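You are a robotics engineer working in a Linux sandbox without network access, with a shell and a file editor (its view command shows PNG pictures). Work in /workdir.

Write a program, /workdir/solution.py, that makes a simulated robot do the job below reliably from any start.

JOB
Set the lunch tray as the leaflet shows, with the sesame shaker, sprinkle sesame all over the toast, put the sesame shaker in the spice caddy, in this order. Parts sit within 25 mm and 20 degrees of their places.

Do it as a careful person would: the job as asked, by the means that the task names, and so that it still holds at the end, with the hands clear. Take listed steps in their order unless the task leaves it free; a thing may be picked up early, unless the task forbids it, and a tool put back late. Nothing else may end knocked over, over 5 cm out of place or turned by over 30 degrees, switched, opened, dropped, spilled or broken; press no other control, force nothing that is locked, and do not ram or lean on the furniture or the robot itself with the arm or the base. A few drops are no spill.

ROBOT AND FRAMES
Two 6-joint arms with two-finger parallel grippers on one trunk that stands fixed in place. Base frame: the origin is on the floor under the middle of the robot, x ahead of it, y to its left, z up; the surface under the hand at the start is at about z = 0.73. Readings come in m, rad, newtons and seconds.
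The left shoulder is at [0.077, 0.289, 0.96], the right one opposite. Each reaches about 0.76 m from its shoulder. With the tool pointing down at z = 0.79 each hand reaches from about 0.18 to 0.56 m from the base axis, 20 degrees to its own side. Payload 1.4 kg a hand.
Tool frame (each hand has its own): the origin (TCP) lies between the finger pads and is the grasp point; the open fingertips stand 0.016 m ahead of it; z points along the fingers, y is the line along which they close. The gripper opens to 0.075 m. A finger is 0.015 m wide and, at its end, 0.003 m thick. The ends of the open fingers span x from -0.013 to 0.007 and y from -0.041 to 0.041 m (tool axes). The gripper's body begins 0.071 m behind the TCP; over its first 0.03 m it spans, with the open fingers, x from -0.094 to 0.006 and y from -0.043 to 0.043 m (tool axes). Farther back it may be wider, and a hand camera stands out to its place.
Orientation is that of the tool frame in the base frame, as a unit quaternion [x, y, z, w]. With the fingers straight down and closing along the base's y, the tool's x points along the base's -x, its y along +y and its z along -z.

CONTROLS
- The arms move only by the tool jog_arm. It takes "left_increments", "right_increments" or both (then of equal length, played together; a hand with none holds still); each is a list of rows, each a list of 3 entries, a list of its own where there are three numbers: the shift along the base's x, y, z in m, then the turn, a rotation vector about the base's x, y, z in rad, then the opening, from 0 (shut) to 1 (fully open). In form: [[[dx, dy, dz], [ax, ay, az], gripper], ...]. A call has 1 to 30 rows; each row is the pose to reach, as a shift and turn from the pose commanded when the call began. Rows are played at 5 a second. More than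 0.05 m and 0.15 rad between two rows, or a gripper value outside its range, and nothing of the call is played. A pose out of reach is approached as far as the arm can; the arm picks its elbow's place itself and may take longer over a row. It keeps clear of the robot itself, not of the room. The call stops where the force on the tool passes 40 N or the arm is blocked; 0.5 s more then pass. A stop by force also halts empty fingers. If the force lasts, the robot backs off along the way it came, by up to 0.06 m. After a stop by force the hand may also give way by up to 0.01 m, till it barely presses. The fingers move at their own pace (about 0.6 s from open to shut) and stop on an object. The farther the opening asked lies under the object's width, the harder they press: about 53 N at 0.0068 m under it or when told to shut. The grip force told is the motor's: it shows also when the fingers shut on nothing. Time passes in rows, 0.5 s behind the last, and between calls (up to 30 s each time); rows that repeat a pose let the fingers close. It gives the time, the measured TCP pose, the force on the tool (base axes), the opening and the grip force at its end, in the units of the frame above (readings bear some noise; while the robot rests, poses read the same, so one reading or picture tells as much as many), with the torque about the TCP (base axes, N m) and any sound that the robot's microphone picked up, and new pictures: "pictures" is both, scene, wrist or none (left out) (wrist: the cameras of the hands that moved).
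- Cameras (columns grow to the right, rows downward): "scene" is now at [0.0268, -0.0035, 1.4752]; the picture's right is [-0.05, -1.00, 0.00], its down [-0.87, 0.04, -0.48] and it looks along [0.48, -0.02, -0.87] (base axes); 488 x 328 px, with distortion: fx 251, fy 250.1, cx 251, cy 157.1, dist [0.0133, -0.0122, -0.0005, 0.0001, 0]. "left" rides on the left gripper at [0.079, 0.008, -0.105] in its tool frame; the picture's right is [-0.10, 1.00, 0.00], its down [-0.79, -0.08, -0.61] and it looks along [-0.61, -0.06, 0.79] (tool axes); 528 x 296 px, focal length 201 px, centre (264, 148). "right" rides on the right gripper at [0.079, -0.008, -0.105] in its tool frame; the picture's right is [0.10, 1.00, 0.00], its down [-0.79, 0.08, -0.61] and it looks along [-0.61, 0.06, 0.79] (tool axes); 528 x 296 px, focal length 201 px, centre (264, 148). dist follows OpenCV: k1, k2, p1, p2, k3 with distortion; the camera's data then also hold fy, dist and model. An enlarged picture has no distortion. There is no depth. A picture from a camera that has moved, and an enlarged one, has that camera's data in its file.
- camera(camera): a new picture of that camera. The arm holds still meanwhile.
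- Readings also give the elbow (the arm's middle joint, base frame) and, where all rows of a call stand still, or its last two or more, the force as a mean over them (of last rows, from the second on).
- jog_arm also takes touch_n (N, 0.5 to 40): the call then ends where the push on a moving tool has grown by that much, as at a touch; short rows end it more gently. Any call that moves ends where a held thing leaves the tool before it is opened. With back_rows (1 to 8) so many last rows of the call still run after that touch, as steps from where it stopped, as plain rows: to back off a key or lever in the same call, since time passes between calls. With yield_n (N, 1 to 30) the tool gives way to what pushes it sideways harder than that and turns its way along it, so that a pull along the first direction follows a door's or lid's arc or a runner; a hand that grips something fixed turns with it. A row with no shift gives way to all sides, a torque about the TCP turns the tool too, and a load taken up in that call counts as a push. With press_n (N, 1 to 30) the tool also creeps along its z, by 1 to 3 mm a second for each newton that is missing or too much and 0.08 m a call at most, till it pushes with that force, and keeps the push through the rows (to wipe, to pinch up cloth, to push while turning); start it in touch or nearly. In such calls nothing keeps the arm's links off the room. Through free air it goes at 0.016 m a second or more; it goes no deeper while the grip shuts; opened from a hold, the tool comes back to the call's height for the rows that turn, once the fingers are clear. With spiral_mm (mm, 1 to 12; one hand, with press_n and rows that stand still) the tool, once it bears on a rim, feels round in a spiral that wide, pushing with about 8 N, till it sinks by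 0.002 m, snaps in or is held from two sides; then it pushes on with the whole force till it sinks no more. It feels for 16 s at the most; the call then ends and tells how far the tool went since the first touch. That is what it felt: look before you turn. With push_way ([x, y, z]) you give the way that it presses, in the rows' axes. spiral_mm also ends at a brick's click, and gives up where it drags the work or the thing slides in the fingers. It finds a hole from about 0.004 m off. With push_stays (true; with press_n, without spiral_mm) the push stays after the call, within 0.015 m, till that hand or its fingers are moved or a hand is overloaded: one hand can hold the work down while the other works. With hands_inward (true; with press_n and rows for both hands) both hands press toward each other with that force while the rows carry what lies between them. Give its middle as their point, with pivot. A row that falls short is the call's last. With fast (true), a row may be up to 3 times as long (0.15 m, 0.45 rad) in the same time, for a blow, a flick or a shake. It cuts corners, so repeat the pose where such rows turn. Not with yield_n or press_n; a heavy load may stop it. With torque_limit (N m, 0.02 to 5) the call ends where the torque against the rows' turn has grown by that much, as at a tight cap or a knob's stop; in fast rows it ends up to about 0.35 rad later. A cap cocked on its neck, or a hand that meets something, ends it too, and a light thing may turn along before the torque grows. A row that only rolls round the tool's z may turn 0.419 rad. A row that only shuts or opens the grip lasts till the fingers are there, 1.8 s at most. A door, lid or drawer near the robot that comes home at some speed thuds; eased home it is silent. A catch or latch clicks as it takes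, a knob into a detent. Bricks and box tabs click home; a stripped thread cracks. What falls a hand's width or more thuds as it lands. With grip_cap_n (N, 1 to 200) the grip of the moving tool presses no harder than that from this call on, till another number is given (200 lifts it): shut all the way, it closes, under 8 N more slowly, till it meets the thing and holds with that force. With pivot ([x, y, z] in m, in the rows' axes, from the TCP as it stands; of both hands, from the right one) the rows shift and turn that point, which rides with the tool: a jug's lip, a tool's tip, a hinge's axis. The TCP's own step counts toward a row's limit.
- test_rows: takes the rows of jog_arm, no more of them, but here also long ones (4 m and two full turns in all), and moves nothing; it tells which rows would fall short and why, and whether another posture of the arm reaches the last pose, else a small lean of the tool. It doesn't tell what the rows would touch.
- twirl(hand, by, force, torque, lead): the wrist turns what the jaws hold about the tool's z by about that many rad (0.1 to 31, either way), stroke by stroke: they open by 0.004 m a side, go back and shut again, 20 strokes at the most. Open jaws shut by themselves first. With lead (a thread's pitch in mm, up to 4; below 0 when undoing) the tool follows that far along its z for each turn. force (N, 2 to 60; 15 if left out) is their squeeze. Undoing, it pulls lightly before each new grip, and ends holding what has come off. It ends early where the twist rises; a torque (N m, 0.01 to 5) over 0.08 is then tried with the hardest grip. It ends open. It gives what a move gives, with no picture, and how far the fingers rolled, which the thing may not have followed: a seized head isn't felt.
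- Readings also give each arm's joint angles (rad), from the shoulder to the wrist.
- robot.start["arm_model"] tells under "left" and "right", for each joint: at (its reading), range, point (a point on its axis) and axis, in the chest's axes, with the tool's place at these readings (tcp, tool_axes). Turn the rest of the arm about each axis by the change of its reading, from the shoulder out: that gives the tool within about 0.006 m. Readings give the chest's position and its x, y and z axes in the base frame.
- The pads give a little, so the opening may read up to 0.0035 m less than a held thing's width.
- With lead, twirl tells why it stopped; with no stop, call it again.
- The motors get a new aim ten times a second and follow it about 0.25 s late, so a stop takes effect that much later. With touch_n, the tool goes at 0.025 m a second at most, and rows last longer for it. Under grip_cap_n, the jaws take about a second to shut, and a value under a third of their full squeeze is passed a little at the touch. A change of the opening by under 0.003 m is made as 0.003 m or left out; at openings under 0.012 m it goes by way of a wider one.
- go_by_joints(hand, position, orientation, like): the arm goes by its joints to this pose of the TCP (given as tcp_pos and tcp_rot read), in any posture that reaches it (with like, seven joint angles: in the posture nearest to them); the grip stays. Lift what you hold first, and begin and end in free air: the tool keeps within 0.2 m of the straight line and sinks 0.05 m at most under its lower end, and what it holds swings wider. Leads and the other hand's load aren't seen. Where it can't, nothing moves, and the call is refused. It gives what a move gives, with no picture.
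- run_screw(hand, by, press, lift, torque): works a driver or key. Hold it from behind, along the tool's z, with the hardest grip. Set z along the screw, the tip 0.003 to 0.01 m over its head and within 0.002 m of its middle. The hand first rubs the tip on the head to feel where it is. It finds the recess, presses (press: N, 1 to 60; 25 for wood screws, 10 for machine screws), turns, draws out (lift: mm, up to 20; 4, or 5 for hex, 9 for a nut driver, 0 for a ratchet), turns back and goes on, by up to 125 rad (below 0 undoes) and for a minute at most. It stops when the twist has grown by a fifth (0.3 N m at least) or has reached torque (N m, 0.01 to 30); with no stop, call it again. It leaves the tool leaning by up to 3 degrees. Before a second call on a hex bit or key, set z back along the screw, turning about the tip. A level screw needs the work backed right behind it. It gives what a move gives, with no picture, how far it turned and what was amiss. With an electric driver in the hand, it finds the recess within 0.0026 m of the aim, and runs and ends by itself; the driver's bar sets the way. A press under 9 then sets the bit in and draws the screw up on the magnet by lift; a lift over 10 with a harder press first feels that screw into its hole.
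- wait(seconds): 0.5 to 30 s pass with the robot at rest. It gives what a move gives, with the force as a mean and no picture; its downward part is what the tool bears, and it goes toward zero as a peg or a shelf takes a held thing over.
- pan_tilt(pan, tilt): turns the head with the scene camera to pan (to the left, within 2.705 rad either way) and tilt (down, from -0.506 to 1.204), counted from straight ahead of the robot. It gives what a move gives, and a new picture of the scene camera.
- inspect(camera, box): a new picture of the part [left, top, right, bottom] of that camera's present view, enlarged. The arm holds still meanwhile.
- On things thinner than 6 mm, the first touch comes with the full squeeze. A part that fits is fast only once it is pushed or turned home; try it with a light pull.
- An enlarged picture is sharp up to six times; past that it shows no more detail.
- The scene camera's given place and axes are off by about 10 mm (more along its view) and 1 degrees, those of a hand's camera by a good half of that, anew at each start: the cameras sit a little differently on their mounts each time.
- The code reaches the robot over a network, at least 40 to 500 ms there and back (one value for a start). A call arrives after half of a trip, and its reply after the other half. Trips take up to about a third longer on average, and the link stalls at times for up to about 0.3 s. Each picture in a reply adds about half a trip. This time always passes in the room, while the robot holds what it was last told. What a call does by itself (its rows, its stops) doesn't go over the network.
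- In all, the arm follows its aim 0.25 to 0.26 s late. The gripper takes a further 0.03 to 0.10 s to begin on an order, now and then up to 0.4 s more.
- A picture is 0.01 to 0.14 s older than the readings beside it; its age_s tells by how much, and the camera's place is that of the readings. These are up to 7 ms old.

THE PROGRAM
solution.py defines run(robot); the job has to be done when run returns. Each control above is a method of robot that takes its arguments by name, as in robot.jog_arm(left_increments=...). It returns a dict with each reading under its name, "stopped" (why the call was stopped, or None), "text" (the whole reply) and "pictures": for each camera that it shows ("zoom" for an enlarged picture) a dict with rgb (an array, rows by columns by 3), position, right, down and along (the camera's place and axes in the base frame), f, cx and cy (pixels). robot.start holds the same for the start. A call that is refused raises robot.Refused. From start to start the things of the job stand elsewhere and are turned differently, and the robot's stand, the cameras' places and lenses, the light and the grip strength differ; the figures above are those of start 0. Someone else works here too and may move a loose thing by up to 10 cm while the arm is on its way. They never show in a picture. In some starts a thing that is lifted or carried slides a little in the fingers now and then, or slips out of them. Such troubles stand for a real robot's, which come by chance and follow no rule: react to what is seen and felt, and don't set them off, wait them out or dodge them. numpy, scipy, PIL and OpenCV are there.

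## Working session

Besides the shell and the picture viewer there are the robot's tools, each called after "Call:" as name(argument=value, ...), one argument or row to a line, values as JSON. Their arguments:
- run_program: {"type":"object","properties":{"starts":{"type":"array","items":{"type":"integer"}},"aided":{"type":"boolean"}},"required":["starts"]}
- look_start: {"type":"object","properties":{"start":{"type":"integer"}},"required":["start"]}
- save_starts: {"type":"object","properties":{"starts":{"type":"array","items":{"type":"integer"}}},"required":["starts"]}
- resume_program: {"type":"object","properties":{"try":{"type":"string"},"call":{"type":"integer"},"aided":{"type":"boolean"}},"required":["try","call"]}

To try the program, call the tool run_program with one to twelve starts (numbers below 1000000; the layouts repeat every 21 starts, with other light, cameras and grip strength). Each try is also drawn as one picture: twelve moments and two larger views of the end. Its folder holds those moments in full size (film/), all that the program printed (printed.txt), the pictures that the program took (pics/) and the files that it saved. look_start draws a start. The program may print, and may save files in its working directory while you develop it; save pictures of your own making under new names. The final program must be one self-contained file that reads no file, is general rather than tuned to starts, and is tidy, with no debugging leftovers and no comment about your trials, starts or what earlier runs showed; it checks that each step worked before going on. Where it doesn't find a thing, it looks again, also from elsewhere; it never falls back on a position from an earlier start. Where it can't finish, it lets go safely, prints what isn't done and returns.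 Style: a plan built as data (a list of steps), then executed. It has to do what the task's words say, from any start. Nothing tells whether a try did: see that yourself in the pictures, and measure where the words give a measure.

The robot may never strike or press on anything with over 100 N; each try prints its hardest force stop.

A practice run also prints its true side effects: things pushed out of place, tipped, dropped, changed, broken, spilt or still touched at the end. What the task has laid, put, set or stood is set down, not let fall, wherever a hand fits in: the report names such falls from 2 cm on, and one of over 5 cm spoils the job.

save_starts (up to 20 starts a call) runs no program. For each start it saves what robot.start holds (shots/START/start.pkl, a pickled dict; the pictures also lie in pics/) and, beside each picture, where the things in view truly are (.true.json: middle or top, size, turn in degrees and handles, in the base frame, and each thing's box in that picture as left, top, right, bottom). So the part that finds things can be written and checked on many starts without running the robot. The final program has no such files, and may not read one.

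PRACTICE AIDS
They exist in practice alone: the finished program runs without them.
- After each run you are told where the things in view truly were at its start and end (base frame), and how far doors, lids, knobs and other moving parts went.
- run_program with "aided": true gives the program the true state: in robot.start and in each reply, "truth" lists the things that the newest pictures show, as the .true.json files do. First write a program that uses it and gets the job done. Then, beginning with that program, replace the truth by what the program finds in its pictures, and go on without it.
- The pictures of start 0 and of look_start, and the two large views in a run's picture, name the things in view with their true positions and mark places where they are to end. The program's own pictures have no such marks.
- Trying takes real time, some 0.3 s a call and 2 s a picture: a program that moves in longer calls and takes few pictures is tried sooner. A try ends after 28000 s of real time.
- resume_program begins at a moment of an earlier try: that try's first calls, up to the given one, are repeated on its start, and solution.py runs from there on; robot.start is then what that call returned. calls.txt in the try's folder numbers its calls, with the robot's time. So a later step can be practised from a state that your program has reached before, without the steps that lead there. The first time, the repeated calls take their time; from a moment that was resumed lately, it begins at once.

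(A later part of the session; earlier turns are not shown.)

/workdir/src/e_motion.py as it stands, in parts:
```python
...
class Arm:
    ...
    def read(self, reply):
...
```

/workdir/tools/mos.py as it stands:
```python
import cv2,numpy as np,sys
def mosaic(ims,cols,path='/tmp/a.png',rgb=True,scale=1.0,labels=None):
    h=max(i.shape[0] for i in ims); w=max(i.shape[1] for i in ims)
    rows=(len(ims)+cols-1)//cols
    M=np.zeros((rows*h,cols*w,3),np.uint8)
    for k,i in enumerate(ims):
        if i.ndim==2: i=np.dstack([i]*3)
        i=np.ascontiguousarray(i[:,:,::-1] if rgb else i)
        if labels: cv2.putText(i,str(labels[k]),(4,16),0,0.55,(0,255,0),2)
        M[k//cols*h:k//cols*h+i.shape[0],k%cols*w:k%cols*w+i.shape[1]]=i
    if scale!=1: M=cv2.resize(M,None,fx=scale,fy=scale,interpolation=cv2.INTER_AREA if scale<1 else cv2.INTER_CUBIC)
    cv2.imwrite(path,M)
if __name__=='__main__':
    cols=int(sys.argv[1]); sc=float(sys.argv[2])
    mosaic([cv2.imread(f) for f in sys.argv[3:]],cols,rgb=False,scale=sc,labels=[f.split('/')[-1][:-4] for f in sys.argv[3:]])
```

Call:
run_program(
  starts=[12,13,144,14,19,1,3,5,6,18],
  aided=true,
)

```text
start 12: the program ran to its end; ended at 916 s after 304 calls; force stops 0; side effects: ln straw is still touched; picture: runs/052_start12/film.png
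truly, at the start (base frame, m): lunch tray middle [0.479, -0.001, 0.738], turned -90.0 degrees; toast plate middle [0.348, 0.342, 0.74], turned -91.0 degrees; goulash bowl middle [0.33, -0.298, 0.758], turned -20.0 degrees; sprout salad dish middle [0.465, -0.265, 0.747], turned -90.0 degrees; small milk pack middle [0.644, -0.451, 0.766], turned 156.0 degrees; mandarin middle [0.32, -0.48, 0.75], turned -118.0 degrees; grape jelly cup middle [0.656, -0.324, 0.747], turned 87.0 degrees; school spoon middle [0.559, -0.422, 0.746], turned -94.0 degrees; drinking straw middle [0.61, -0.248, 0.797], turned -101.0 degrees; sesame shaker middle [0.49, 0.245, 0.773], turned -156.0 degrees; honey toast middle [0.348, 0.342, 0.743]; caddy top [0.533, 0.376, 0.735], turned -9.0 degrees; spoon rest middle [0.56, -0.414, 0.736], turned -94.0 degrees; spice caddy middle [0.533, 0.376, 0.741], turned -9.0 degrees
truly, at the end (base frame, m): lunch tray middle [0.479, -0.001, 0.738], turned -90.0 degrees; toast plate middle [0.445, 0.071, 0.744], turned -121.0 degrees; goulash bowl middle [0.456, -0.105, 0.762], turned -23.0 degrees; sprout salad dish middle [0.561, -0.025, 0.751], turned -88.0 degrees; small milk pack middle [0.566, -0.137, 0.77], turned 179.0 degrees; grape jelly cup middle [0.656, -0.324, 0.747], turned 87.0 degrees; school spoon middle [0.559, -0.422, 0.746], turned -94.0 degrees; drinking straw middle [0.608, -0.25, 0.842], turned -94.0 degrees; sesame shaker middle [0.49, 0.245, 0.773], turned -156.0 degrees; honey toast middle [0.446, 0.069, 0.747]; caddy top [0.533, 0.376, 0.735], turned -9.0 degrees; straw holder middle [0.61, -0.249, 0.747], turned -101.0 degrees; spoon rest middle [0.56, -0.414, 0.736], turned -94.0 degrees; school lunch leaflet middle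 [0.773, 0.039, 0.863], turned -92.0 degrees
Trouble: a pose is out of reach
Trouble: no free spot for the straw
Trouble: no way to carry the straw
Trouble: no free spot for the straw
Trouble: no way to carry the straw
Trouble: no free spot for the straw
Trouble: no way to carry the straw
Trouble: no free spot for the straw
Trouble: no way to carry the straw
Trouble: no free spot for the straw
Trouble: no way to carry the straw
Trouble: no free spot for the straw
Trouble: no way to carry the straw
Trouble: no free spot for the straw
Trouble: no way to carry the straw
Trouble: no free spot for the straw
Trouble: no free spot for the straw
Trouble: no free spot for the straw
Trouble: no free spot for the straw
Trouble: no free spot for the straw
Trouble: no free spot for the straw
Trouble: no free spot for the straw
Trouble: no free spot for the straw
Trouble: no free spot for the straw
Trouble: no free spot for the straw
Trouble: no free spot for the straw
Trouble: no free spot for the straw
Trouble: no free spot for the straw
Trouble: no free spot for the straw
Trouble: no free spot for the straw
Trouble: no free spot for the straw
Trouble: no free spot for the straw
Trouble: no free spot for the straw
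Trouble: no free spot for the straw
Trouble: no free spot for the straw
Trouble: no free spot for the straw
Trouble: no free spot for the straw
Trouble: no free spot for the straw
watchdog

start 13: the program ran to its end; ended at 1314 s after 645 calls; force stops 0; side effects: none; picture: runs/052_start13/film.png
truly, at the start (base frame, m): lunch tray middle [0.414, -0.006, 0.738], turned -83.0 degrees; toast plate middle [0.292, 0.313, 0.74], turned -90.0 degrees; goulash bowl middle [0.281, -0.298, 0.758], turned -85.0 degrees; sprout salad dish middle [0.415, -0.265, 0.747], turned -90.0 degrees; small milk pack middle [0.311, -0.498, 0.766], turned 139.0 degrees; mandarin middle [0.213, -0.501, 0.75], turned -58.0 degrees; grape jelly cup middle [0.675, -0.297, 0.747], turned 125.0 degrees; school spoon middle [0.439, -0.431, 0.746], turned -83.0 degrees; drinking straw middle [0.534, -0.264, 0.797], turned -61.0 degrees; sesame shaker middle [0.573, 0.237, 0.773], turned -110.0 degrees; honey toast middle [0.292, 0.313, 0.743]; caddy top [0.528, 0.344, 0.735], turned -94.0 degrees; straw holder middle [0.534, -0.264, 0.747], turned -61.0 degrees; spoon rest middle [0.438, -0.423, 0.736], turned -83.0 degrees
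truly, at the end (base frame, m): lunch tray middle [0.414, -0.006, 0.738], turned -83.0 degrees; toast plate middle [0.373, 0.059, 0.744], turned -102.0 degrees; goulash bowl middle [0.403, -0.115, 0.762], turned -78.0 degrees; sprout salad dish middle [0.502, -0.019, 0.751], turned -15.0 degrees; small milk pack middle [0.518, -0.129, 0.77], turned 97.0 degrees; mandarin middle [0.493, 0.142, 0.754], turned -49.0 degrees; grape jelly cup middle [0.508, 0.068, 0.751], turned 145.0 degrees; school spoon middle [0.321, -0.106, 0.738], turned -83.0 degrees; sesame shaker middle [0.529, 0.347, 0.778], turned -143.0 degrees; honey toast middle [0.373, 0.058, 0.747]; caddy top [0.528, 0.344, 0.735], turned -94.0 degrees
Slip: the salad slipped out of the fingers

start 144: the program ran to its end; ended at 927 s after 328 calls; force stops 0; side effects: ln straw is still touched; picture: runs/052_start144/film.png
truly, at the start (base frame, m): lunch tray middle [0.44, 0.08, 0.738], turned -91.0 degrees; toast plate middle [0.299, 0.442, 0.74], turned -91.0 degrees; goulash bowl middle [0.361, -0.423, 0.758], turned -49.0 degrees; sprout salad dish middle [0.326, -0.218, 0.747], turned -127.0 degrees; small milk pack middle [0.663, -0.188, 0.766], turned -84.0 degrees; mandarin middle [0.213, -0.4, 0.75], turned 76.0 degrees; grape jelly cup middle [0.21, -0.307, 0.747], turned 51.0 degrees; school spoon middle [0.537, -0.327, 0.746], turned -93.0 degrees; drinking straw middle [0.569, -0.172, 0.797], turned -102.0 degrees; sesame shaker middle [0.476, 0.335, 0.773], turned -176.0 degrees; honey toast middle [0.3, 0.441, 0.743]; caddy top [0.472, 0.452, 0.735], turned 169.0 degrees; spoon rest middle [0.538, -0.319, 0.736], turned -93.0 degrees
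truly, at the end (base frame, m): lunch tray middle [0.44, 0.08, 0.738], turned -91.0 degrees; toast plate middle [0.409, 0.151, 0.744], turned -105.0 degrees; goulash bowl middle [0.416, -0.025, 0.762], turned -52.0 degrees; sprout salad dish middle [0.523, 0.053, 0.751], turned -112.0 degrees; small milk pack middle [0.526, -0.065, 0.77], turned 0.0 degrees; grape jelly cup middle [0.21, -0.307, 0.747], turned 51.0 degrees; school spoon middle [0.537, -0.327, 0.746], turned -93.0 degrees; drinking straw middle [0.522, -0.066, 0.881], turned -105.0 degrees; sesame shaker middle [0.476, 0.335, 0.773], turned -176.0 degrees; honey toast middle [0.407, 0.151, 0.747]; caddy top [0.472, 0.452, 0.735], turned 169.0 degrees; straw holder middle [0.569, -0.171, 0.747], turned -102.0 degrees; school lunch leaflet middle [0.716, 0.163, 0.863], turned -94.0 degrees; spoon rest middle [0.538, -0.319, 0.736], turned -93.0 degrees; spice caddy middle [0.472, 0.452, 0.741], turned 169.0 degrees
Trouble: a pose is out of reach
Trouble: no free spot for the straw
Trouble: no way to carry the straw
Trouble: no free spot for the straw
Trouble: no way to carry the straw
Trouble: no free spot for the straw
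Trouble: no way to carry the straw
Trouble: no free spot for the straw
Trouble: no way to carry the straw
Trouble: no free spot for the straw
Trouble: no way to carry the straw
Trouble: no free spot for the straw
Trouble: no way to carry the straw
Trouble: no free spot for the straw
Trouble: no way to carry the straw
Trouble: no free spot for the straw
Trouble: no free spot for the straw
Trouble: no free spot for the straw
Trouble: no free spot for the straw
Trouble: no free spot for the straw
Trouble: no free spot for the straw
Trouble: no free spot for the straw
Trouble: no free spot for the straw
Trouble: no free spot for the straw
Trouble: no free spot for the straw
Trouble: no free spot for the straw
Trouble: no free spot for the straw
Trouble: no free spot for the straw
Trouble: no free spot for the straw
Trouble: no free spot for the straw
Trouble: no free spot for the straw
Trouble: no free spot for the straw
Trouble: no free spot for the straw
Trouble: no free spot for the straw
Trouble: no free spot for the straw
Trouble: no free spot for the straw
watchdog

start 14: the program ran to its end; ended at 920 s after 508 calls; force stops 0; side effects: none; picture: runs/052_start14/film.png
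truly, at the start (base frame, m): lunch tray middle [0.428, -0.021, 0.738], turned -3.0 degrees; toast plate middle [0.359, 0.262, 0.74], turned -90.0 degrees; goulash bowl middle [0.336, -0.262, 0.758], turned 83.0 degrees; sprout salad dish middle [0.473, -0.235, 0.747], turned 84.0 degrees; small milk pack middle [0.45, -0.401, 0.766], turned -104.0 degrees; mandarin middle [0.321, -0.41, 0.75], turned -110.0 degrees; grape jelly cup middle [0.684, -0.318, 0.747], turned -81.0 degrees; school spoon middle [0.52, -0.459, 0.746], turned -91.0 degrees; drinking straw middle [0.44, -0.324, 0.797], turned -105.0 degrees; sesame shaker middle [0.618, 0.26, 0.773], turned 6.0 degrees; honey toast middle [0.36, 0.261, 0.743]; straw holder middle [0.44, -0.324, 0.747], turned -105.0 degrees; spice caddy middle [0.533, 0.26, 0.741], turned -89.0 degrees; spoon rest middle [0.521, -0.451, 0.736], turned -91.0 degrees
truly, at the end (base frame, m): lunch tray middle [0.428, -0.021, 0.738], turned -3.0 degrees; toast plate middle [0.503, 0.006, 0.744], turned -71.0 degrees; goulash bowl middle [0.32, 0.008, 0.762], turned 80.0 degrees; sprout salad dish middle [0.401, -0.099, 0.751], turned 97.0 degrees; small milk pack middle [0.287, -0.103, 0.77], turned -3.0 degrees; mandarin middle [0.558, -0.12, 0.754], turned -114.0 degrees; grape jelly cup middle [0.486, -0.12, 0.751], turned -55.0 degrees; school spoon middle [0.343, 0.093, 0.738], turned 178.0 degrees; sesame shaker middle [0.537, 0.26, 0.778], turned -16.0 degrees; honey toast middle [0.505, 0.005, 0.747]; caddy top [0.533, 0.26, 0.735], turned -89.0 degrees

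start 19: the program ran to its end; ended at 796 s after 441 calls; force stops 0; side effects: none; picture: runs/052_start19/film.png
truly, at the start (base frame, m): lunch tray middle [0.343, -0.016, 0.738], turned -93.0 degrees; toast plate middle [0.299, 0.335, 0.74], turned -81.0 degrees; goulash bowl middle [0.28, -0.275, 0.758], turned -90.0 degrees; sprout salad dish middle [0.607, -0.369, 0.747], turned 162.0 degrees; small milk pack middle [0.366, -0.507, 0.766], turned -171.0 degrees; mandarin middle [0.256, -0.38, 0.75], turned 6.0 degrees; grape jelly cup middle [0.418, -0.333, 0.747], turned 154.0 degrees; school spoon middle [0.51, -0.411, 0.746], turned -86.0 degrees; drinking straw middle [0.435, -0.255, 0.797], turned -116.0 degrees; sesame shaker middle [0.447, 0.301, 0.773], turned 177.0 degrees; honey toast middle [0.3, 0.335, 0.743]; caddy top [0.587, 0.368, 0.735], turned -98.0 degrees; straw holder middle [0.435, -0.255, 0.747], turned -116.0 degrees; spoon rest middle [0.51, -0.403, 0.736], turned -86.0 degrees
truly, at the end (base frame, m): lunch tray middle [0.343, -0.016, 0.738], turned -93.0 degrees; toast plate middle [0.317, 0.059, 0.744], turned -103.0 degrees; goulash bowl middle [0.314, -0.121, 0.762], turned -92.0 degrees; sprout salad dish middle [0.422, -0.046, 0.751], turned 162.0 degrees; small milk pack middle [0.424, -0.157, 0.77], turned 176.0 degrees; mandarin middle [0.453, 0.112, 0.754], turned 138.0 degrees; grape jelly cup middle [0.445, 0.038, 0.751], turned 149.0 degrees; school spoon middle [0.231, -0.097, 0.738], turned -93.0 degrees; drinking straw middle [0.423, -0.158, 0.799], turned -125.0 degrees; sesame shaker middle [0.594, 0.377, 0.778], turned -139.0 degrees; honey toast middle [0.316, 0.06, 0.747];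 caddy top [0.587, 0.368, 0.735], turned -98.0 degrees

start 1: the program ran to its end; ended at 905 s after 308 calls; force stops 0; side effects: ln straw is still touched; picture: runs/052_start1/film.png
truly, at the start (base frame, m): lunch tray middle [0.356, 0.016, 0.738], turned 91.0 degrees; toast plate middle [0.295, 0.332, 0.74], turned -84.0 degrees; goulash bowl middle [0.277, -0.272, 0.758], turned 10.0 degrees; sprout salad dish middle [0.424, -0.232, 0.747], turned -94.0 degrees; small milk pack middle [0.283, -0.538, 0.766], turned -42.0 degrees; mandarin middle [0.266, -0.457, 0.75], turned 178.0 degrees; grape jelly cup middle [0.625, -0.389, 0.747], turned 27.0 degrees; school spoon middle [0.463, -0.371, 0.746], turned -95.0 degrees; drinking straw middle [0.603, -0.226, 0.797], turned -68.0 degrees; sesame shaker middle [0.517, 0.245, 0.773], turned -145.0 degrees; honey toast middle [0.296, 0.332, 0.743]; caddy top [0.478, 0.384, 0.735], turned -67.0 degrees; spice caddy middle [0.478, 0.384, 0.741], turned -67.0 degrees; spoon rest middle [0.463, -0.364, 0.736], turned -95.0 degrees; school lunch leaflet middle [0.71, 0.065, 0.863], turned -81.0 degrees; straw holder middle [0.603, -0.226, 0.747], turned -68.0 degrees
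truly, at the end (base frame, m): lunch tray middle [0.356, 0.015, 0.738], turned 91.0 degrees; toast plate middle [0.325, 0.096, 0.744], turned -91.0 degrees; goulash bowl middle [0.333, -0.09, 0.762], turned 13.0 degrees; sprout salad dish middle [0.44, -0.008, 0.751], turned -99.0 degrees; small milk pack middle [0.448, -0.117, 0.77], turned 1.0 degrees; grape jelly cup middle [0.625, -0.389, 0.747], turned 27.0 degrees; school spoon middle [0.463, -0.371, 0.746], turned -95.0 degrees; drinking straw middle [0.601, -0.227, 0.841], turned -74.0 degrees; sesame shaker middle [0.517, 0.245, 0.773], turned -145.0 degrees; honey toast middle [0.327, 0.093, 0.747]; caddy top [0.478, 0.384, 0.735], turned -67.0 degrees; straw holder middle [0.603, -0.226, 0.747], turned -68.0 degrees; spoon rest middle [0.463, -0.364, 0.736], turned -95.0 degrees; school lunch leaflet middle [0.71, 0.065, 0.863], turned -81.0 degrees
Trouble: a pose is out of reach
Trouble: no free spot for the straw
Trouble: no way to carry the straw
Trouble: no free spot for the straw
Trouble: no way to carry the straw
Trouble: no free spot for the straw
Trouble: no way to carry the straw
Trouble: no free spot for the straw
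Trouble: no way to carry the straw
Trouble: no free spot for the straw
Trouble: no way to carry the straw
Trouble: no free spot for the straw
Trouble: no way to carry the straw
Trouble: no free spot for the straw
Trouble: no way to carry the straw
Trouble: no free spot for the straw
Trouble: no free spot for the straw
Trouble: no free spot for the straw
Trouble: no free spot for the straw
Trouble: no free spot for the straw
Trouble: no free spot for the straw
Trouble: no free spot for the straw
Trouble: no free spot for the straw
Trouble: no free spot for the straw
Trouble: no free spot for the straw
Trouble: no free spot for the straw
Trouble: no free spot for the straw
Trouble: no free spot for the straw
Trouble: no free spot for the straw
Trouble: no free spot for the straw
Trouble: no free spot for the straw
Trouble: no free spot for the straw
Trouble: no free spot for the straw
Trouble: no free spot for the straw
Trouble: no free spot for the straw
Trouble: no free spot for the straw
Trouble: no free spot for the straw
Trouble: no free spot for the straw
watchdog

start 3: the program ran to its end; ended at 987 s after 295 calls; force stops 0; side effects: ln straw is still touched; picture: runs/052_start3/film.png
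truly, at the start (base frame, m): lunch tray middle [0.423, 0.075, 0.738], turned -5.0 degrees; toast plate middle [0.352, 0.397, 0.74], turned -77.0 degrees; goulash bowl middle [0.309, -0.256, 0.758], turned -57.0 degrees; sprout salad dish middle [0.478, -0.189, 0.747], turned -101.0 degrees; small milk pack middle [0.619, -0.283, 0.766], turned -35.0 degrees; mandarin middle [0.467, -0.295, 0.75], turned 15.0 degrees; grape jelly cup middle [0.491, -0.495, 0.747], turned -176.0 degrees; school spoon middle [0.543, -0.364, 0.746], turned -89.0 degrees; drinking straw middle [0.575, -0.201, 0.797], turned -86.0 degrees; sesame shaker middle [0.528, 0.283, 0.773], turned -30.0 degrees; honey toast middle [0.352, 0.396, 0.743]; caddy top [0.586, 0.422, 0.735], turned -84.0 degrees; spoon rest middle [0.543, -0.356, 0.736], turned -89.0 degrees
truly, at the end (base frame, m): lunch tray middle [0.423, 0.075, 0.738], turned -5.0 degrees; toast plate middle [0.497, 0.099, 0.744], turned -60.0 degrees; goulash bowl middle [0.319, 0.11, 0.762], turned -66.0 degrees; sprout salad dish middle [0.39, -0.002, 0.751], turned -104.0 degrees; small milk pack middle [0.283, 0.0, 0.77], turned -7.0 degrees; mandarin middle [0.467, -0.295, 0.75], turned 15.0 degrees; school spoon middle [0.543, -0.364, 0.746], turned -89.0 degrees; drinking straw middle [0.572, -0.2, 0.839], turned -87.0 degrees; sesame shaker middle [0.528, 0.283, 0.773], turned -30.0 degrees; honey toast middle [0.495, 0.097, 0.747]; caddy top [0.586, 0.422, 0.735], turned -84.0 degrees; straw holder middle [0.575, -0.201, 0.747], turned -86.0 degrees; spoon rest middle [0.543, -0.356, 0.736], turned -89.0 degrees; school lunch leaflet middle [0.766, 0.041, 0.863], turned -101.0 degrees
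Trouble: a pose is out of reach
Trouble: no free spot for the straw
Trouble: no way to carry the straw
Trouble: no free spot for the straw
Trouble: no way to carry the straw
Trouble: no free spot for the straw
Trouble: no way to carry the straw
Trouble: no free spot for the straw
Trouble: no way to carry the straw
Trouble: no free spot for the straw
Trouble: no way to carry the straw
Trouble: no free spot for the straw
Trouble: no way to carry the straw
Trouble: no free spot for the straw
Trouble: no way to carry the straw
Trouble: no free spot for the straw
Trouble: no free spot for the straw
Trouble: no free spot for the straw
Trouble: no free spot for the straw
Trouble: no free spot for the straw
Trouble: no free spot for the straw
Trouble: no free spot for the straw
Trouble: no free spot for the straw
Trouble: no free spot for the straw
Trouble: no free spot for the straw
Trouble: no free spot for the straw
Trouble: no free spot for the straw
Trouble: no free spot for the straw
Trouble: no free spot for the straw
Trouble: no free spot for the straw
Trouble: no free spot for the straw
Trouble: no free spot for the straw
Trouble: no free spot for the straw
Trouble: no free spot for the straw
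Trouble: no free spot for the straw
Trouble: no free spot for the straw
Trouble: no free spot for the straw
Trouble: no free spot for the straw
watchdog

start 5: the program ran to its end; ended at 408 s after 581 calls; force stops 0; side effects: ln plate is still touched; picture: runs/052_start5/film.png
truly, at the start (base frame, m): lunch tray middle [0.289, 0.044, 0.738], turned -89.0 degrees; toast plate middle [0.257, 0.406, 0.74], turned -82.0 degrees; goulash bowl middle [0.229, -0.494, 0.758], turned 50.0 degrees; sprout salad dish middle [0.348, -0.239, 0.747], turned -93.0 degrees; small milk pack middle [0.34, -0.366, 0.766], turned -95.0 degrees; mandarin middle [0.237, -0.237, 0.75], turned 108.0 degrees; grape jelly cup middle [0.607, -0.288, 0.747], turned -149.0 degrees; school spoon middle [0.47, -0.318, 0.746], turned -97.0 degrees; drinking straw middle [0.5, -0.074, 0.797], turned -80.0 degrees; sesame shaker middle [0.518, 0.268, 0.773], turned -99.0 degrees; honey toast middle [0.257, 0.405, 0.743]; caddy top [0.448, 0.423, 0.735], turned -123.0 degrees; spoon rest middle [0.471, -0.311, 0.736], turned -97.0 degrees; straw holder middle [0.499, -0.074, 0.747], turned -80.0 degrees
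truly, at the end (base frame, m): lunch tray middle [0.289, 0.044, 0.738], turned -89.0 degrees; toast plate middle [0.252, 0.409, 0.89], turned -84.0 degrees; goulash bowl middle [0.229, -0.494, 0.758], turned 50.0 degrees; sprout salad dish middle [0.348, -0.239, 0.747], turned -93.0 degrees; small milk pack middle [0.34, -0.366, 0.766], turned -95.0 degrees; mandarin middle [0.237, -0.237, 0.75], turned 108.0 degrees; grape jelly cup middle [0.607, -0.288, 0.747], turned -149.0 degrees; school spoon middle [0.47, -0.318, 0.746], turned -97.0 degrees; sesame shaker middle [0.518, 0.268, 0.773], turned -99.0 degrees; honey toast middle [0.252, 0.408, 0.893]; caddy top [0.448, 0.423, 0.735], turned -123.0 degrees; spice caddy middle [0.448, 0.423, 0.741], turned -123.0 degrees
 spot for the plate
Trouble: no free spot for the plate
Trouble: no free spot for the plate
Trouble: no free spot for the plate
Trouble: no free spot for the plate
Trouble: no free spot for the plate
Trouble: no free spot for the plate
Trouble: no free spot for the plate
Trouble: no free spot for the plate
Trouble: no free spot for the plate
Trouble: no free spot for the plate
Trouble: no free spot for the plate
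Trouble: no free spot for the plate
Trouble: no free spot for the plate
Trouble: no free spot for the plate
Trouble: no free spot for the plate
Trouble: no free spot for the plate
Trouble: no free spot for the plate
Trouble: no free spot for the plate
Trouble: no free spot for the plate
Trouble: no free spot for the plate
Trouble: no free spot for the plate
Trouble: no free spot for the plate
Trouble: no free spot for the plate
Trouble: no free spot for the plate
Trouble: no free spot for the plate
Trouble: no free spot for the plate
Trouble: no free spot for the plate
Trouble: no free spot for the plate
Trouble: no free spot for the plate
Trouble: no free spot for the plate
Trouble: no free spot for the plate
Trouble: no free spot for the plate
Trouble: no free spot for the plate
Trouble: no free spot for the plate
Trouble: no free spot for the plate
Trouble: no free spot for the plate
Trouble: no free spot for the plate
Trouble: no free spot for the plate
Trouble: no free spot for the plate
Trouble: no free spot for the plate
Trouble: no free spot for the plate
Trouble: no free spot for the plate
Trouble: no free spot for the plate
Trouble: no free spot for the plate
Trouble: no free spot for the plate
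Trouble: no free spot for the plate
Trouble: no free spot for the plate
Trouble: no free spot for the plate
Trouble: no free spot for the plate
Trouble: no free spot for the plate
Trouble: no free spot for the plate
Trouble: no free spot for the plate
Trouble: no free spot for the plate
Trouble: no free spot for the plate
Trouble: no free spot for the plate
Trouble: no free spot for the plate
Trouble: no free spot for the plate
Trouble: no free spot for the plate
Trouble: no free spot for the plate
Not done: set_thing plate, tray
Not done: set_thing bowl, tray
Not done: set_thing salad, tray
Not done: set_thing milk, tray
Not done: stick_in straw, milk
Not done: set_thing mandarin, tray
Not done: set_thing jelly, tray
Not done: slide_tray tray, robot
Not done: set_thing spoon, tray
Not done: sprinkle shaker, toast
Not done: set_thing shaker, caddy

start 6: the program ran to its end; ended at 952 s after 334 calls; force stops 0; side effects: ln straw is still touched; picture: runs/052_start6/film.png
truly, at the start (base frame, m): lunch tray middle [0.475, 0.045, 0.738], turned -90.0 degrees; toast plate middle [0.403, 0.38, 0.74], turned -99.0 degrees; goulash bowl middle [0.396, -0.274, 0.758], turned 89.0 degrees; sprout salad dish middle [0.793, -0.199, 0.747], turned 0.0 degrees; small milk pack middle [0.525, -0.205, 0.766], turned -145.0 degrees; mandarin middle [0.473, -0.498, 0.75], turned 37.0 degrees; grape jelly cup middle [0.506, -0.41, 0.747], turned -27.0 degrees; school spoon middle [0.676, -0.273, 0.746], turned -100.0 degrees; drinking straw middle [0.606, -0.209, 0.797], turned -72.0 degrees; sesame shaker middle [0.582, 0.293, 0.773], turned -123.0 degrees; honey toast middle [0.403, 0.379, 0.743]; caddy top [0.668, 0.432, 0.735], turned -93.0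 degrees
truly, at the end (base frame, m): lunch tray middle [0.475, 0.045, 0.738], turned -90.0 degrees; toast plate middle [0.443, 0.117, 0.744], turned -121.0 degrees; goulash bowl middle [0.451, -0.059, 0.762], turned 92.0 degrees; sprout salad dish middle [0.563, 0.022, 0.751], turned -42.0 degrees; small milk pack middle [0.562, -0.09, 0.77], turned 180.0 degrees; grape jelly cup middle [0.506, -0.41, 0.747], turned -27.0 degrees; school spoon middle [0.676, -0.273, 0.746], turned -100.0 degrees; drinking straw middle [0.612, -0.213, 0.838], turned -76.0 degrees; sesame shaker middle [0.582, 0.293, 0.773], turned -123.0 degrees; honey toast middle [0.44, 0.117, 0.747]; caddy top [0.668, 0.432, 0.735], turned -93.0 degrees; straw holder middle [0.607, -0.21, 0.747], turned -72.0 degrees; spoon rest middle [0.677, -0.265, 0.736], turned -100.0 degrees; school lunch leaflet middle [0.757, 0.084, 0.863], turned -92.0 degrees
Trouble: a pose is out of reach
Trouble: no free spot for the straw
Trouble: no way to carry the straw
Trouble: no free spot for the straw
Trouble: no way to carry the straw
Trouble: no free spot for the straw
Trouble: no way to carry the straw
Trouble: no free spot for the straw
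Trouble: no way to carry the straw
Trouble: no free spot for the straw
Trouble: no way to carry the straw
Trouble: no free spot for the straw
Trouble: no way to carry the straw
Trouble: no free spot for the straw
Trouble: no way to carry the straw
Trouble: no free spot for the straw
Trouble: no free spot for the straw
Trouble: no free spot for the straw
Trouble: no free spot for the straw
Trouble: no free spot for the straw
Trouble: no free spot for the straw
Trouble: no free spot for the straw
Trouble: no free spot for the straw
Trouble: no free spot for the straw
Trouble: no free spot for the straw
Trouble: no free spot for the straw
Trouble: no free spot for the straw
Trouble: no free spot for the straw
Trouble: no free spot for the straw
Trouble: no free spot for the straw
Trouble: no free spot for the straw
Trouble: no free spot for the straw
Trouble: no free spot for the straw
Trouble: no free spot for the straw
Trouble: no free spot for the straw
Trouble: no free spot for the straw
watchdog

start 18: the program ran to its end; ended at 1163 s after 668 calls; force stops 0; side effects: none; picture: runs/052_start18/film.png
truly, at the start (base frame, m): lunch tray middle [0.44, 0.08, 0.738], turned -91.0 degrees; toast plate middle [0.299, 0.442, 0.74], turned -91.0 degrees; goulash bowl middle [0.361, -0.423, 0.758], turned -49.0 degrees; sprout salad dish middle [0.326, -0.218, 0.747], turned -127.0 degrees; small milk pack middle [0.663, -0.188, 0.766], turned -84.0 degrees; mandarin middle [0.213, -0.4, 0.75], turned 76.0 degrees; grape jelly cup middle [0.21, -0.307, 0.747], turned 51.0 degrees; school spoon middle [0.537, -0.327, 0.746], turned -93.0 degrees; drinking straw middle [0.569, -0.172, 0.797], turned -102.0 degrees; sesame shaker middle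 [0.476, 0.335, 0.773], turned -176.0 degrees; honey toast middle [0.3, 0.441, 0.743]; caddy top [0.472, 0.452, 0.735], turned 169.0 degrees; straw holder middle [0.569, -0.172, 0.747], turned -102.0 degrees; spice caddy middle [0.472, 0.452, 0.741], turned 169.0 degrees; school lunch leaflet middle [0.716, 0.163, 0.863], turned -94.0 degrees; spoon rest middle [0.538, -0.319, 0.736], turned -93.0 degrees
truly, at the end (base frame, m): lunch tray middle [0.44, 0.08, 0.738], turned -91.0 degrees; toast plate middle [0.408, 0.154, 0.744], turned -104.0 degrees; goulash bowl middle [0.415, -0.024, 0.762], turned -53.0 degrees; sprout salad dish middle [0.523, 0.054, 0.751], turned -111.0 degrees; small milk pack middle [0.528, -0.055, 0.77], turned -91.0 degrees; mandarin middle [0.534, 0.211, 0.754], turned 163.0 degrees; grape jelly cup middle [0.541, 0.14, 0.751], turned 49.0 degrees; school spoon middle [0.332, -0.002, 0.738], turned -91.0 degrees; sesame shaker middle [0.47, 0.462, 0.778], turned 151.0 degrees; honey toast middle [0.408, 0.154, 0.747]; caddy top [0.472, 0.452, 0.735], turned 169.0 degrees; spice caddy middle [0.472, 0.452, 0.741], turned 169.0 degrees
Trouble: the straw and its hole aren't both seen
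Trouble: the straw and its hole aren't both seen
Trouble: the straw and its hole aren't both seen
```

```bash
cd /workdir; F='s/(tra|lea|toa|pla|bow|jel|man|sal|spo|cad|mil) ?[0-9.]+(\/[0-9]+)? //g'; for s in 12 144 1 3 6; do echo == $s; awk '/TAKE straw/{p=1} p{print} /out of reach/{if(p)exit}' runs/052_start$s/log.txt | grep -v "fingers\|reach err" | sed -E "$F" | cut -c1-150 | tail -7; done; echo == 5; awk '/TAKE/{p=1} p{print; n++} n>16{exit}' runs/052_start5/log.txt | sed -E 's/(tra|lea|toa|bow|jel|man|sal|spo|cad|mil|sha|str) ?[0-9.]+(\/[0-9]+)? //g' | cut -c1-170
```

```text
== 12
[175] TAKE straw right tilt 33 at [ -2.9   0.8 110.8] cock [0.0, 0.0, 0.0] cost 1.4 cpu 15
[178] look r straw d [ 0  0  0  0 -1 -1] str 1.00/33 | straw pos [ 596.1 -245.2  735. ] tilt 0.0 TRUE [0.61, -0.248, 0.797] z0 0.735 tilt 0 yaw -101.0
[180] look r straw d [0 0 0 1 0 0] str 1.00/37 | straw pos [ 596.8 -246.   735. ] tilt 0.0 TRUE [0.61, -0.248, 0.797] z0 0.735 tilt 0 yaw -101.0
[196]   SLID straw dz -21 swing -24
[196] look r None d [0 0 0 1 1 0] str 0.97/31 | straw pos [ 632.7 -255.6  763.1] tilt 21.2 TRUE [0.608, -0.249, 0.838] z0 0.775 tilt 1 yaw -100.0
[196] TROUBLE a pose is out of reach
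== 144
[218] look r None d [ 0  0  0  0  1 -1] str 1.00/39 | straw pos [ 570.9 -178.6  776. ] tilt 2.8 TRUE [0.572, -0.17, 0.841] z0 0.778 tilt 2 yaw -105.0
[220] look r None d [0 1 0 3 0 1] str 1.00/40 | straw pos [ 560.1 -179.5  778.5] tilt 1.2 TRUE [0.566, -0.17, 0.844] z0 0.782 tilt 1 yaw -105.0
[222]   travel heights [ 63.  104.2] cost 0.70
[223] look r milk d [ 1  0  1  3 -4 -2] str 1.00/39 | straw pos [523.5 -72.2 840.3] tilt 1.0 TRUE [0.528, -0.065, 0.902] z0 0.84 tilt 1 yaw -105.0
[226]   SLID straw dz -33 swing -10
[226] look r milk d [ 0  0  0 -1  0  0] str 0.94/36 | straw pos [539.3 -72.8 787.2] tilt 10.3 TRUE [0.524, -0.065, 0.88] z0 0.817 tilt 1 yaw -105.0
[226] TROUBLE a pose is out of reach
== 1
[172] TAKE straw right tilt 33 at [ -3.    0.  110.8] cock [0.0, 0.0, 0.0] cost 1.4 cpu 16
[175] look r straw d [ 1  0  1  1 -4  2] str 1.00/34 | straw pos [ 617.5 -239.6  735. ] tilt 0.0 TRUE [0.603, -0.226, 0.797] z0 0.735 tilt 0 yaw -68.0
[177] look r straw d [ 0  0  0  0 -1  0] str 1.00/37 | straw pos [ 617.6 -240.2  735. ] tilt 0.1 TRUE [0.603, -0.226, 0.797] z0 0.735 tilt 0 yaw -68.0
[200]   SLID straw dz -35 swing -10
[200] look r None d [0 1 0 2 0 0] str 0.95/44 | straw pos [ 636.5 -238.5  742.7] tilt 10.1 TRUE [0.602, -0.226, 0.837] z0 0.774 tilt 2 yaw -74.0
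[200] TROUBLE a pose is out of reach
== 3
[166] TAKE straw right tilt 24 at [ -2.5  -0.7 111.2] cock [0.0, 0.0, 0.0] cost 1.2 cpu 15
[169] look r straw d [ 0  0  0  4  2 -2] str 0.78/40 | straw pos [ 587.1 -214.2  735. ] tilt 0.0 TRUE [0.575, -0.201, 0.797] z0 0.735 tilt 0 yaw -86.0
[171] look r straw d [ 0  0  0  1  1 -1] str 0.78/40 | straw pos [ 587.4 -214.9  735. ] tilt 0.0 TRUE [0.575, -0.201, 0.797] z0 0.735 tilt 0 yaw -86.0
[187]   SLID straw dz -35 swing -14
[187] look r None d [0 0 0 1 1 0] str 0.97/33 | straw pos [ 609.5 -209.   744. ] tilt 12.6 TRUE [0.574, -0.201, 0.84] z0 0.777 tilt 3 yaw -87.0
[187] TROUBLE a pose is out of reach
== 6
[171] TAKE straw right tilt 33 at [ -3.    0.  110.8] cock [0.0, 0.0, 0.0] cost 1.4 cpu 15
[174] look r straw d [ 1  0  0  2 -3 -2] str 1.00/36 | straw pos [ 603.4 -209.2  735. ] tilt 0.0 TRUE [0.606, -0.209, 0.797] z0 0.735 tilt 0 yaw -72.0
[176] look r straw d [0 1 0 2 0 2] str 1.00/37 | straw pos [ 603.4 -211.5  735. ] tilt 0.0 TRUE [0.606, -0.209, 0.797] z0 0.735 tilt 0 yaw -72.0
[232]   SLID straw dz -34 swing -14
[232] look r None d [ 0  0  0  2  0 -1] str 0.97/40 | straw pos [ 627.5 -212.1  745.8] tilt 13.3 TRUE [0.609, -0.211, 0.839] z0 0.776 tilt 3 yaw -75.0
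[232] TROUBLE a pose is out of reach
== 5
[30] TAKE plate left tilt 17 at [87.7 33.  23.8] cock [0.0, 0.0, 0.0] cost 1.0 cpu 6
[33] look l plate d [  9  -3   3 -13 -19   8] pla 0.98/62 | plate pos [276.5 407.6 730.2] tilt 0.1 TRUE [0.257, 0.406, 0.74] z0 0.73 tilt 0 yaw -82.0
[36]   reach err [-3.6 -2.   1.3 -2.3  8.9  8.9] F [1.  0.5 0.8]
[37] look l plate d [-1  0  0 -6  0 -2] pla 1.00/42 | plate pos [275.6 407.8 730.2] tilt 0.1 TRUE [0.257, 0.406, 0.74] z0 0.73 tilt 0 yaw -82.0
[42]   fingers 0.000 width 0.0023 grip 59.7 F [ 0.2  0.2 -0.3]
[45] look l None d [ 1  1  0  2 -2  4] pla 0.83/18 | plate pos [280.  406.1 871.9] tilt 1.0 TRUE [0.259, 0.404, 0.882] z0 0.871 tilt 1 yaw -81.0
[48] look l None d [ 0  0  0  0 -1  1] pla 0.94/18 | plate pos [280.  405.5 869.1] tilt 3.4 TRUE [0.255, 0.406, 0.883] z0 0.872 tilt 1 yaw -82.0
[51] look l None d [ 0  0  0  0 -1  0] pla 1.00/16 | plate pos [274.7 405.2 872.2] tilt 3.0 TRUE [0.251, 0.408, 0.887] z0 0.869 tilt 4 yaw -84.0
[53] look l None d [0 0 0 0 0 1] pla 0.84/19 | plate pos [277.4 407.2 871. ] tilt 2.3 TRUE [0.253, 0.409, 0.89] z0 0.864 tilt 7 yaw -84.0
[53] TROUBLE no free spot for the plate
[53] TROUBLE no free spot for the plate
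[59] scan missing  cad0.64
[59] TROUBLE no free spot for the plate
[59] TROUBLE no free spot for the plate
[65] scan missing  cad0.64
[65] TROUBLE no free spot for the plate
[65] TROUBLE no free spot for the plate
```

```bash
cd /workdir; for s in 13 14 19 18; do echo == $s; awk '/TAKE shaker/{p=1} p{print}' runs/052_start$s/log.txt | grep -E "TAKE|SLID|FIRM|TROUBLE|MOVED|seeds|dose|look . None|FINAL|END" | sed -E 's/look . None d \[[^]]*\] //; s/(tra|lea|toa|pla|bow|jel|man|sal|spo|cad|mil|str) ?[0-9.]+(\/[0-9]+)? //g; s/shaker pos \[ *[-0-9.]+ +[-0-9.]+ +//; s/TRUE \[[^]]*\]//; s/yaw.*//; s/mouth.*//; s/cock.*//; s/ +/ /g' | cut -c1-100 | paste -sd';' | cut -c1-2100; done; grep -E "SLID|TROUBLE" runs/052_start18/log.txt | head; grep "SLID milk" runs/052*/log.txt
```

```text
== 13
[351] TAKE shaker left tilt 56 at [-2.1 0.6 52.3] ;[362] SLID shaker dz -33 swing -0;[362] sha 0.63/19 | 707.1] tilt 0.3 z0 0.741 tilt 0 ;[364] SLID shaker dz -14 swing -0;[364] sha 0.47/19 | 730.6] tilt 0.4 z0 0.777 tilt 1 ;[366] SLID shaker dz 12 swing 3;[366] sha 0.58/19 | 753. ] tilt 3.6 z0 0.787 tilt 0 ;[368] sha 0.58/19 | 744.5] tilt 0.3 z0 0.778 tilt 4 ;[371] seeds [0 0 0 0 0 0 0 0 0] n 35 on 1 ;[372] sha 0.58/19 | 742.2] tilt 0.5 z0 0.774 tilt 4 ;[390] SLID shaker dz -14 swing 0;[390] sha 0.58/19 | 727.9] tilt 0.7 z0 0.773 tilt 2 ;[390] dose spots [0 1 2 3 4] tips [121. 122.2 123.4 124.6 125.8] way [220. 20.] ;[393] seeds [1 0 1 2 0 0 0 0 1] n 40 on 10 ;[394] SLID shaker dz 12 swing -0;[394] sha 0.58/19 | 753.4] tilt 0.3 z0 0.785 tilt 2 ;[412] SLID shaker dz -15 swing 0;[412] sha 0.47/19 | 729. ] tilt 0.7 z0 0.774 tilt 8 ;[412] dose spots [0 1 2 3 4] tips [127. 128.2 129.4 130.6 131.8] way [220. 20.] ;[415] seeds [27 4 16 26 4 10 7 59 24] n 273 on 225 ;[416] SLID shaker dz 12 swing 0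;[416] sha 0.68/19 | 753.7] tilt 0.1 z0 0.786 tilt 8 ;[432] sha 0.69/16 | 769.5] tilt 0.1 z0 0.803 tilt 8 ;[432] dose spots [1 4 5 6] tips [133. 134. 135.1 136.1] way [60. 0.] ;[435] seeds [28 16 11 26 9 25 11 54 26] n 403 on 281 ;[436] sha 0.87/15 | 743. ] tilt 0.9 z0 0.775 tilt 9 ;[436] NOT FIRM;[439] sha 0.87/15 | 743.5] tilt 0.3 z0 0.776 tilt 8 ;[441] sha 0.87/15 | 742.6] tilt 0.3 z0 0.775 tilt 8 ;[455] TAKE shaker left tilt 52 at [-0.5 0.8 54. ] ;[467] sha 1.00/25 | 742.8] tilt 0.2 z0 0.741 tilt 0 ;[470] seeds [29 18 19 24 7 28 7 54 24] n 388 on 291 ;[471] sha 1.00/25 | 742.7] tilt 0.3 z0 0.741 tilt 0 ;[483] SLID shaker dz -5 swing -0;[483] sha 0.96/24 | 753.9] tilt 0.5 z0 0.755 tilt 1 ;[483] dose spots [4 6] tips [127. 128.2] way [180. 50.] ;[486] seeds [29 19 20 25 11 27 8 57 24] n 412 on 298 ;[487] SLID shaker dz 1 swing 7;[487] sha 1.00/24 | 743.6] tilt 6.6 z0 0.74 tilt 4 ;[487] NOT FIRM;[490] sha 1.00/24 | 745.4] tilt 0.3 z0 0.743 tilt 3 ;[492] sha 1.00/24 | 745.2] tilt 0.1 z0 0.743 tilt 2 ;[504] TAKE shaker left tilt 52 at [-0.5 0.8 54. ] ;[514] sha 0.96/26 | 741.7] 
== 14
[364] TAKE shaker left tilt 47 at [-0.2 0.8 54.1] ;[374] MOVED sesame shaker [618. 260. 773.] -> [624. 261. 779.] tilt 1 ;[378] SLID shaker dz -42 swing 0;[378] sha 0.11/19 | 739.4] tilt 1.1 z0 0.745 tilt 0 ;[382] SLID shaker dz -42 swing 0;[382] sha 0.16/19 | 738.6] tilt 0.4 z0 0.743 tilt 1 ;[385] seeds [0 0 0 0 0 0 0 0 0] n 48 on 3 ;[386] sha 0.69/26 | 746. ] tilt 0.5 z0 0.749 tilt 1 ;[386] NOT FIRM;[389] sha 0.73/26 | 746.5] tilt 0.3 z0 0.749 tilt 1 ;[391] sha 0.69/26 | 747.5] tilt 0.1 z0 0.749 tilt 1 ;[404] TAKE shaker left tilt 52 at [-0.7 0.7 54. ] ;[415] sha 0.92/25 | 745.1] tilt 0.4 z0 0.742 tilt 0 ;[418] seeds [0 0 0 0 0 0 0 0 0] n 36 on 4 ;[419] sha 1.00/25 | 745.5] tilt 0.3 z0 0.742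 tilt 0 ;[438] sha 0.96/25 | 759.5] tilt 0.7 z0 0.757 tilt 1 ;[438] dose spots [0 1 2 3 4] tips [121. 122.2 123.4 124.6 125.8] way [130. 30.] ;[441] seeds [2 0 0 1 0 1 2 1 0] n 50 on 12 ;[442] sha 1.00/25 | 743.8] tilt 0.9 z0 0.74 tilt 1 ;[462] sha 0.96/25 | 766.1] tilt 0.8 z0 0.765 tilt 2 ;[462] dose spots [0 1 2 3 4] tips [127. 128.2 129.4 130.6 131.8] way [90. 30.] ;[465] seeds [76 18 21 14 48 38 29 24 41] n 491 on 416 ;[466] sha 1.00/25 | 743.2] tilt 0.4 z0 0.74 tilt 1 ;[478] sha 0.84/25 | 758.2] tilt 0.7 z0 0.756 tilt 2 ;[478] dose spots [3] tips [133.] way [90. 30.] ;[481] seeds [75 16 21 43 52 33 32 30 51] n 572 on 486 ;[508] END cpu 36;[508] FINAL pla[-1 0] bow[3 2] sal[-2 -3] mil[2 0] man[-1 -5] jel[-1 -3] spo[ 5 -2]
== 19
[332] TAKE shaker left tilt 56 at [-1.9 -1.1 52.3] ;[342] sha 0.74/19 | 742.8] tilt 0.1 z0 0.743 tilt 0 ;[345] seeds [0 0 0 0 0 0 0 0 0] n 59 on 2 ;[346] sha 0.53/19 | 738.4] tilt 0.5 z0 0.739 tilt 1 ;[365] sha 0.74/19 | 769.2] tilt 0.5 z0 0.769 tilt 1 ;[365] dose spots [0 1 2 3 4] tips [121. 122.2 123.4 124.6 125.8] way [ 60. 330.] ;[369] seeds [14 3 38 0 18 22 23 35 7] n 298 on 223 ;[370] sha 0.68/19 | 742.4] tilt 0.2 z0 0.741 tilt 1 ;[387] sha 0.68/19 | 766.9] tilt 0.4 z0 0.767 tilt 1 ;[387] dose spots [0 1 3 8] tips [127. 128.1 129.2 130.2] way [ 60. 330.] ;[391] seeds [45 5 43 14 26 28 30 51 40] n 475 on 394 ;[392] sha 0.63/19 | 740.6] tilt 0.3 z0 0.739 tilt 1 ;[404] sha 0.74/19 | 764.3] tilt 0.6 z0 0.763 tilt 2 ;[404] dose spots [1 3] tips [131.3 132.4] way [ 70. 340.] ;[407] seeds [50 34 40 21 27 29 33 56 43] n 588 on 463 ;[416] SLID shaker dz -4 swing 0;[441] END cpu 33;[441] FINAL pla[-2 1] bow[0 2] sal[ 1 -2] mil[ 2 -1] man[0 6] jel[3 0] spo[ 1 -1]
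== 18
[475] TAKE shaker left tilt 56 at [-1.6 1.6 52.3] ;[487] SLID shaker dz -34 swing 0;[487] sha 0.68/19 | 709. ] tilt 0.2 z0 0.741 tilt 0 ;[490] sha 0.68/19 | 742.9] tilt 0.2 z0 0.775 tilt 0 ;[493] seeds [0 0 0 0 0 0 0 0 0] n 69 on 2 ;[494] sha 0.68/19 | 742.9] tilt 0.2 z0 0.775 tilt 0 ;[513] sha 0.65/20 | 770.3] tilt 0.4 z0 0.802 tilt 4 ;[513] dose spots [0 1 2 3 4] tips [121. 122.2 123.4 124.6 125.8] way [80. 40.] ;[516] seeds [ 6 2 6 0 0 0 3 22 2] n 134 on 63 ;[517] SLID shaker dz -19 swing -0;[517] sha 0.45/20 | 723. ] tilt 0.8 z0 0.768 tilt 6 ;[517] NOT FIRM;[520] sha 0.55/20 | 742.5] tilt 0.1 z0 0.787 tilt 6 ;[522] sha 0.60/20 | 743.1] tilt 0.1 z0 0.787 tilt 6 ;[536] TAKE shaker left tilt 52 at [-0.5 0.8 54. ] ;[547] SLID shaker dz 2 swing 3;[547] sha 1.00/25 | 743.8] tilt 3.5 z0 0.741 tilt 0 ;[550] seeds [ 6 2 6 0 0 0 3 22 2] n 141 on 64 ;[551] sha 1.00/26 | 745.8] tilt 0.2 z0 0.741 tilt 4 ;[569] SLID shaker dz 1 swing 7;[569] sha 0.96/24 | 744.3] tilt 6.1 z0 0.741 tilt 0 ;[569] dose spots [1 3 4 5 8] tips [122.2 123.4 124.6 125.8 127. ] way [190. 50.] ;[572] seeds [26 27 10 38 9 19 12 45 33] n 439 on 308 ;[573] sha 0.96/23 | 741. ] tilt 0.2 z0 0.736 tilt 6 ;[587] SLID shaker dz -3 swing 21;[587] sha 0.96/23 | 739.5] tilt 20.1 z0 0.731 tilt 4 ;[587] dose spots [2 4 6] tips [126.2 126.2 126.2] way [200. 50.] ;[590] seeds [25 24 11 34 9 17 12 43 31] n 439 on 302 ;[593] sha 0.88/25 | 745.8] tilt 0.5 z0 0.739 tilt 16 ;[595] sha 1.00/24 | 745.5] tilt 0.1 z0 0.738 tilt 16 ;[606] TAKE shaker left tilt 52 at [-0.7 0.7 54. ] ;[615] sha 1.00/25 | 743.5] tilt 0.3 z0 0.74 tilt 1 ;[618] seeds [29 32 11 32 9 14 15 45 27] n 423 on 296 ;[619] sha 1.00/25 | 741.2] tilt 0.3 z0 0.738 tilt 0 ;[636] SLID shaker dz 1 swing 7;[636] sha 0.96/24 | 740.8] tilt 6.0 z0 0.736 tilt 2 ;[636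] dose spots [2 4 5 6] tips [127.1 128.3 129.5 130.7] way [190. 30.] ;[639] seeds [29 28 18 31 11 14 19 52 27] n 466 on 329 ;[640] sha 1.00/24 | 741.2] tilt 0.4 z0 0.736 tilt 4 ;[649] SLID shaker dz 2 swing 3;[668] END cpu 57;[668] FINAL pla[-1 -2] bow[-2 2] sal[0 1] mil[-2 1] man[ 1 -5] jel[0 1] spo[-2 
[147]   SLID milk dz -18 swing 0
[157]   SLID milk dz -33 swing -0
[159]   SLID milk dz -33 swing 0
[162]   SLID milk dz -33 swing -0
[237]   SLID straw dz 0 swing 24
[246] TROUBLE the straw and its hole aren't both seen
[262] TROUBLE the straw and its hole aren't both seen
[276] TROUBLE the straw and its hole aren't both seen
[487]   SLID shaker dz -34 swing 0
[517]   SLID shaker dz -19 swing -0
runs/052_start18/log.txt:[147]   SLID milk dz -18 swing 0
runs/052_start18/log.txt:[157]   SLID milk dz -33 swing -0
runs/052_start18/log.txt:[159]   SLID milk dz -33 swing 0
runs/052_start18/log.txt:[162]   SLID milk dz -33 swing -0
```

```bash
cd /workdir; grep -E "^\[(147|157|159|162)\] look" runs/052_start18/log.txt | sed -E 's/(tra|lea|toa|pla|bow|jel|man|sal|spo|cad|str) ?[0-9.]+(\/[0-9]+)? //g' | cut -c1-170; python3 - <<'E'
exec(open('/workdir/tools/dv.py').read())
L=['13/v362','13/v364','13/v366','13/v436','13/v487','14/v378','14/v386','18/v487','18/v517','18/v569','18/v587','18/v147','18/v157','18/v159','19/v342']
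mosaic([cv2.imread('runs/052_start%s.jpg'%f)[10:250,150:380,::-1] for f in L],5,'/tmp/a.png',labels=L,scale=1.45)
E
```

```text
[147] look r None d [0 0 0 0 0 0] mil 0.41/54 | milk pos [ 657.1 -182.5  724.2] tilt 2.6 TRUE [0.663, -0.189, 0.776] z0 0.739 tilt 2 yaw -75.0
[157] look r tray d [ 0  0 -1 -1  2 -1] mil 0.15/73 | milk pos [516.7 -52.9 778.9] tilt 0.9 TRUE [0.525, -0.058, 0.834] z0 0.796 tilt 3 yaw -94.0
[159] look r tray d [ 0  0  0 -2  0  0] mil 0.23/73 | milk pos [518.4 -49.8 779. ] tilt 0.4 TRUE [0.526, -0.056, 0.835] z0 0.797 tilt 3 yaw -95.0
[162] look r tray d [ 0  0  1  1 -2  0] mil 0.22/73 | milk pos [518.2 -50.  755.1] tilt 0.3 TRUE [0.526, -0.056, 0.811] z0 0.774 tilt 3 yaw -95.0
```

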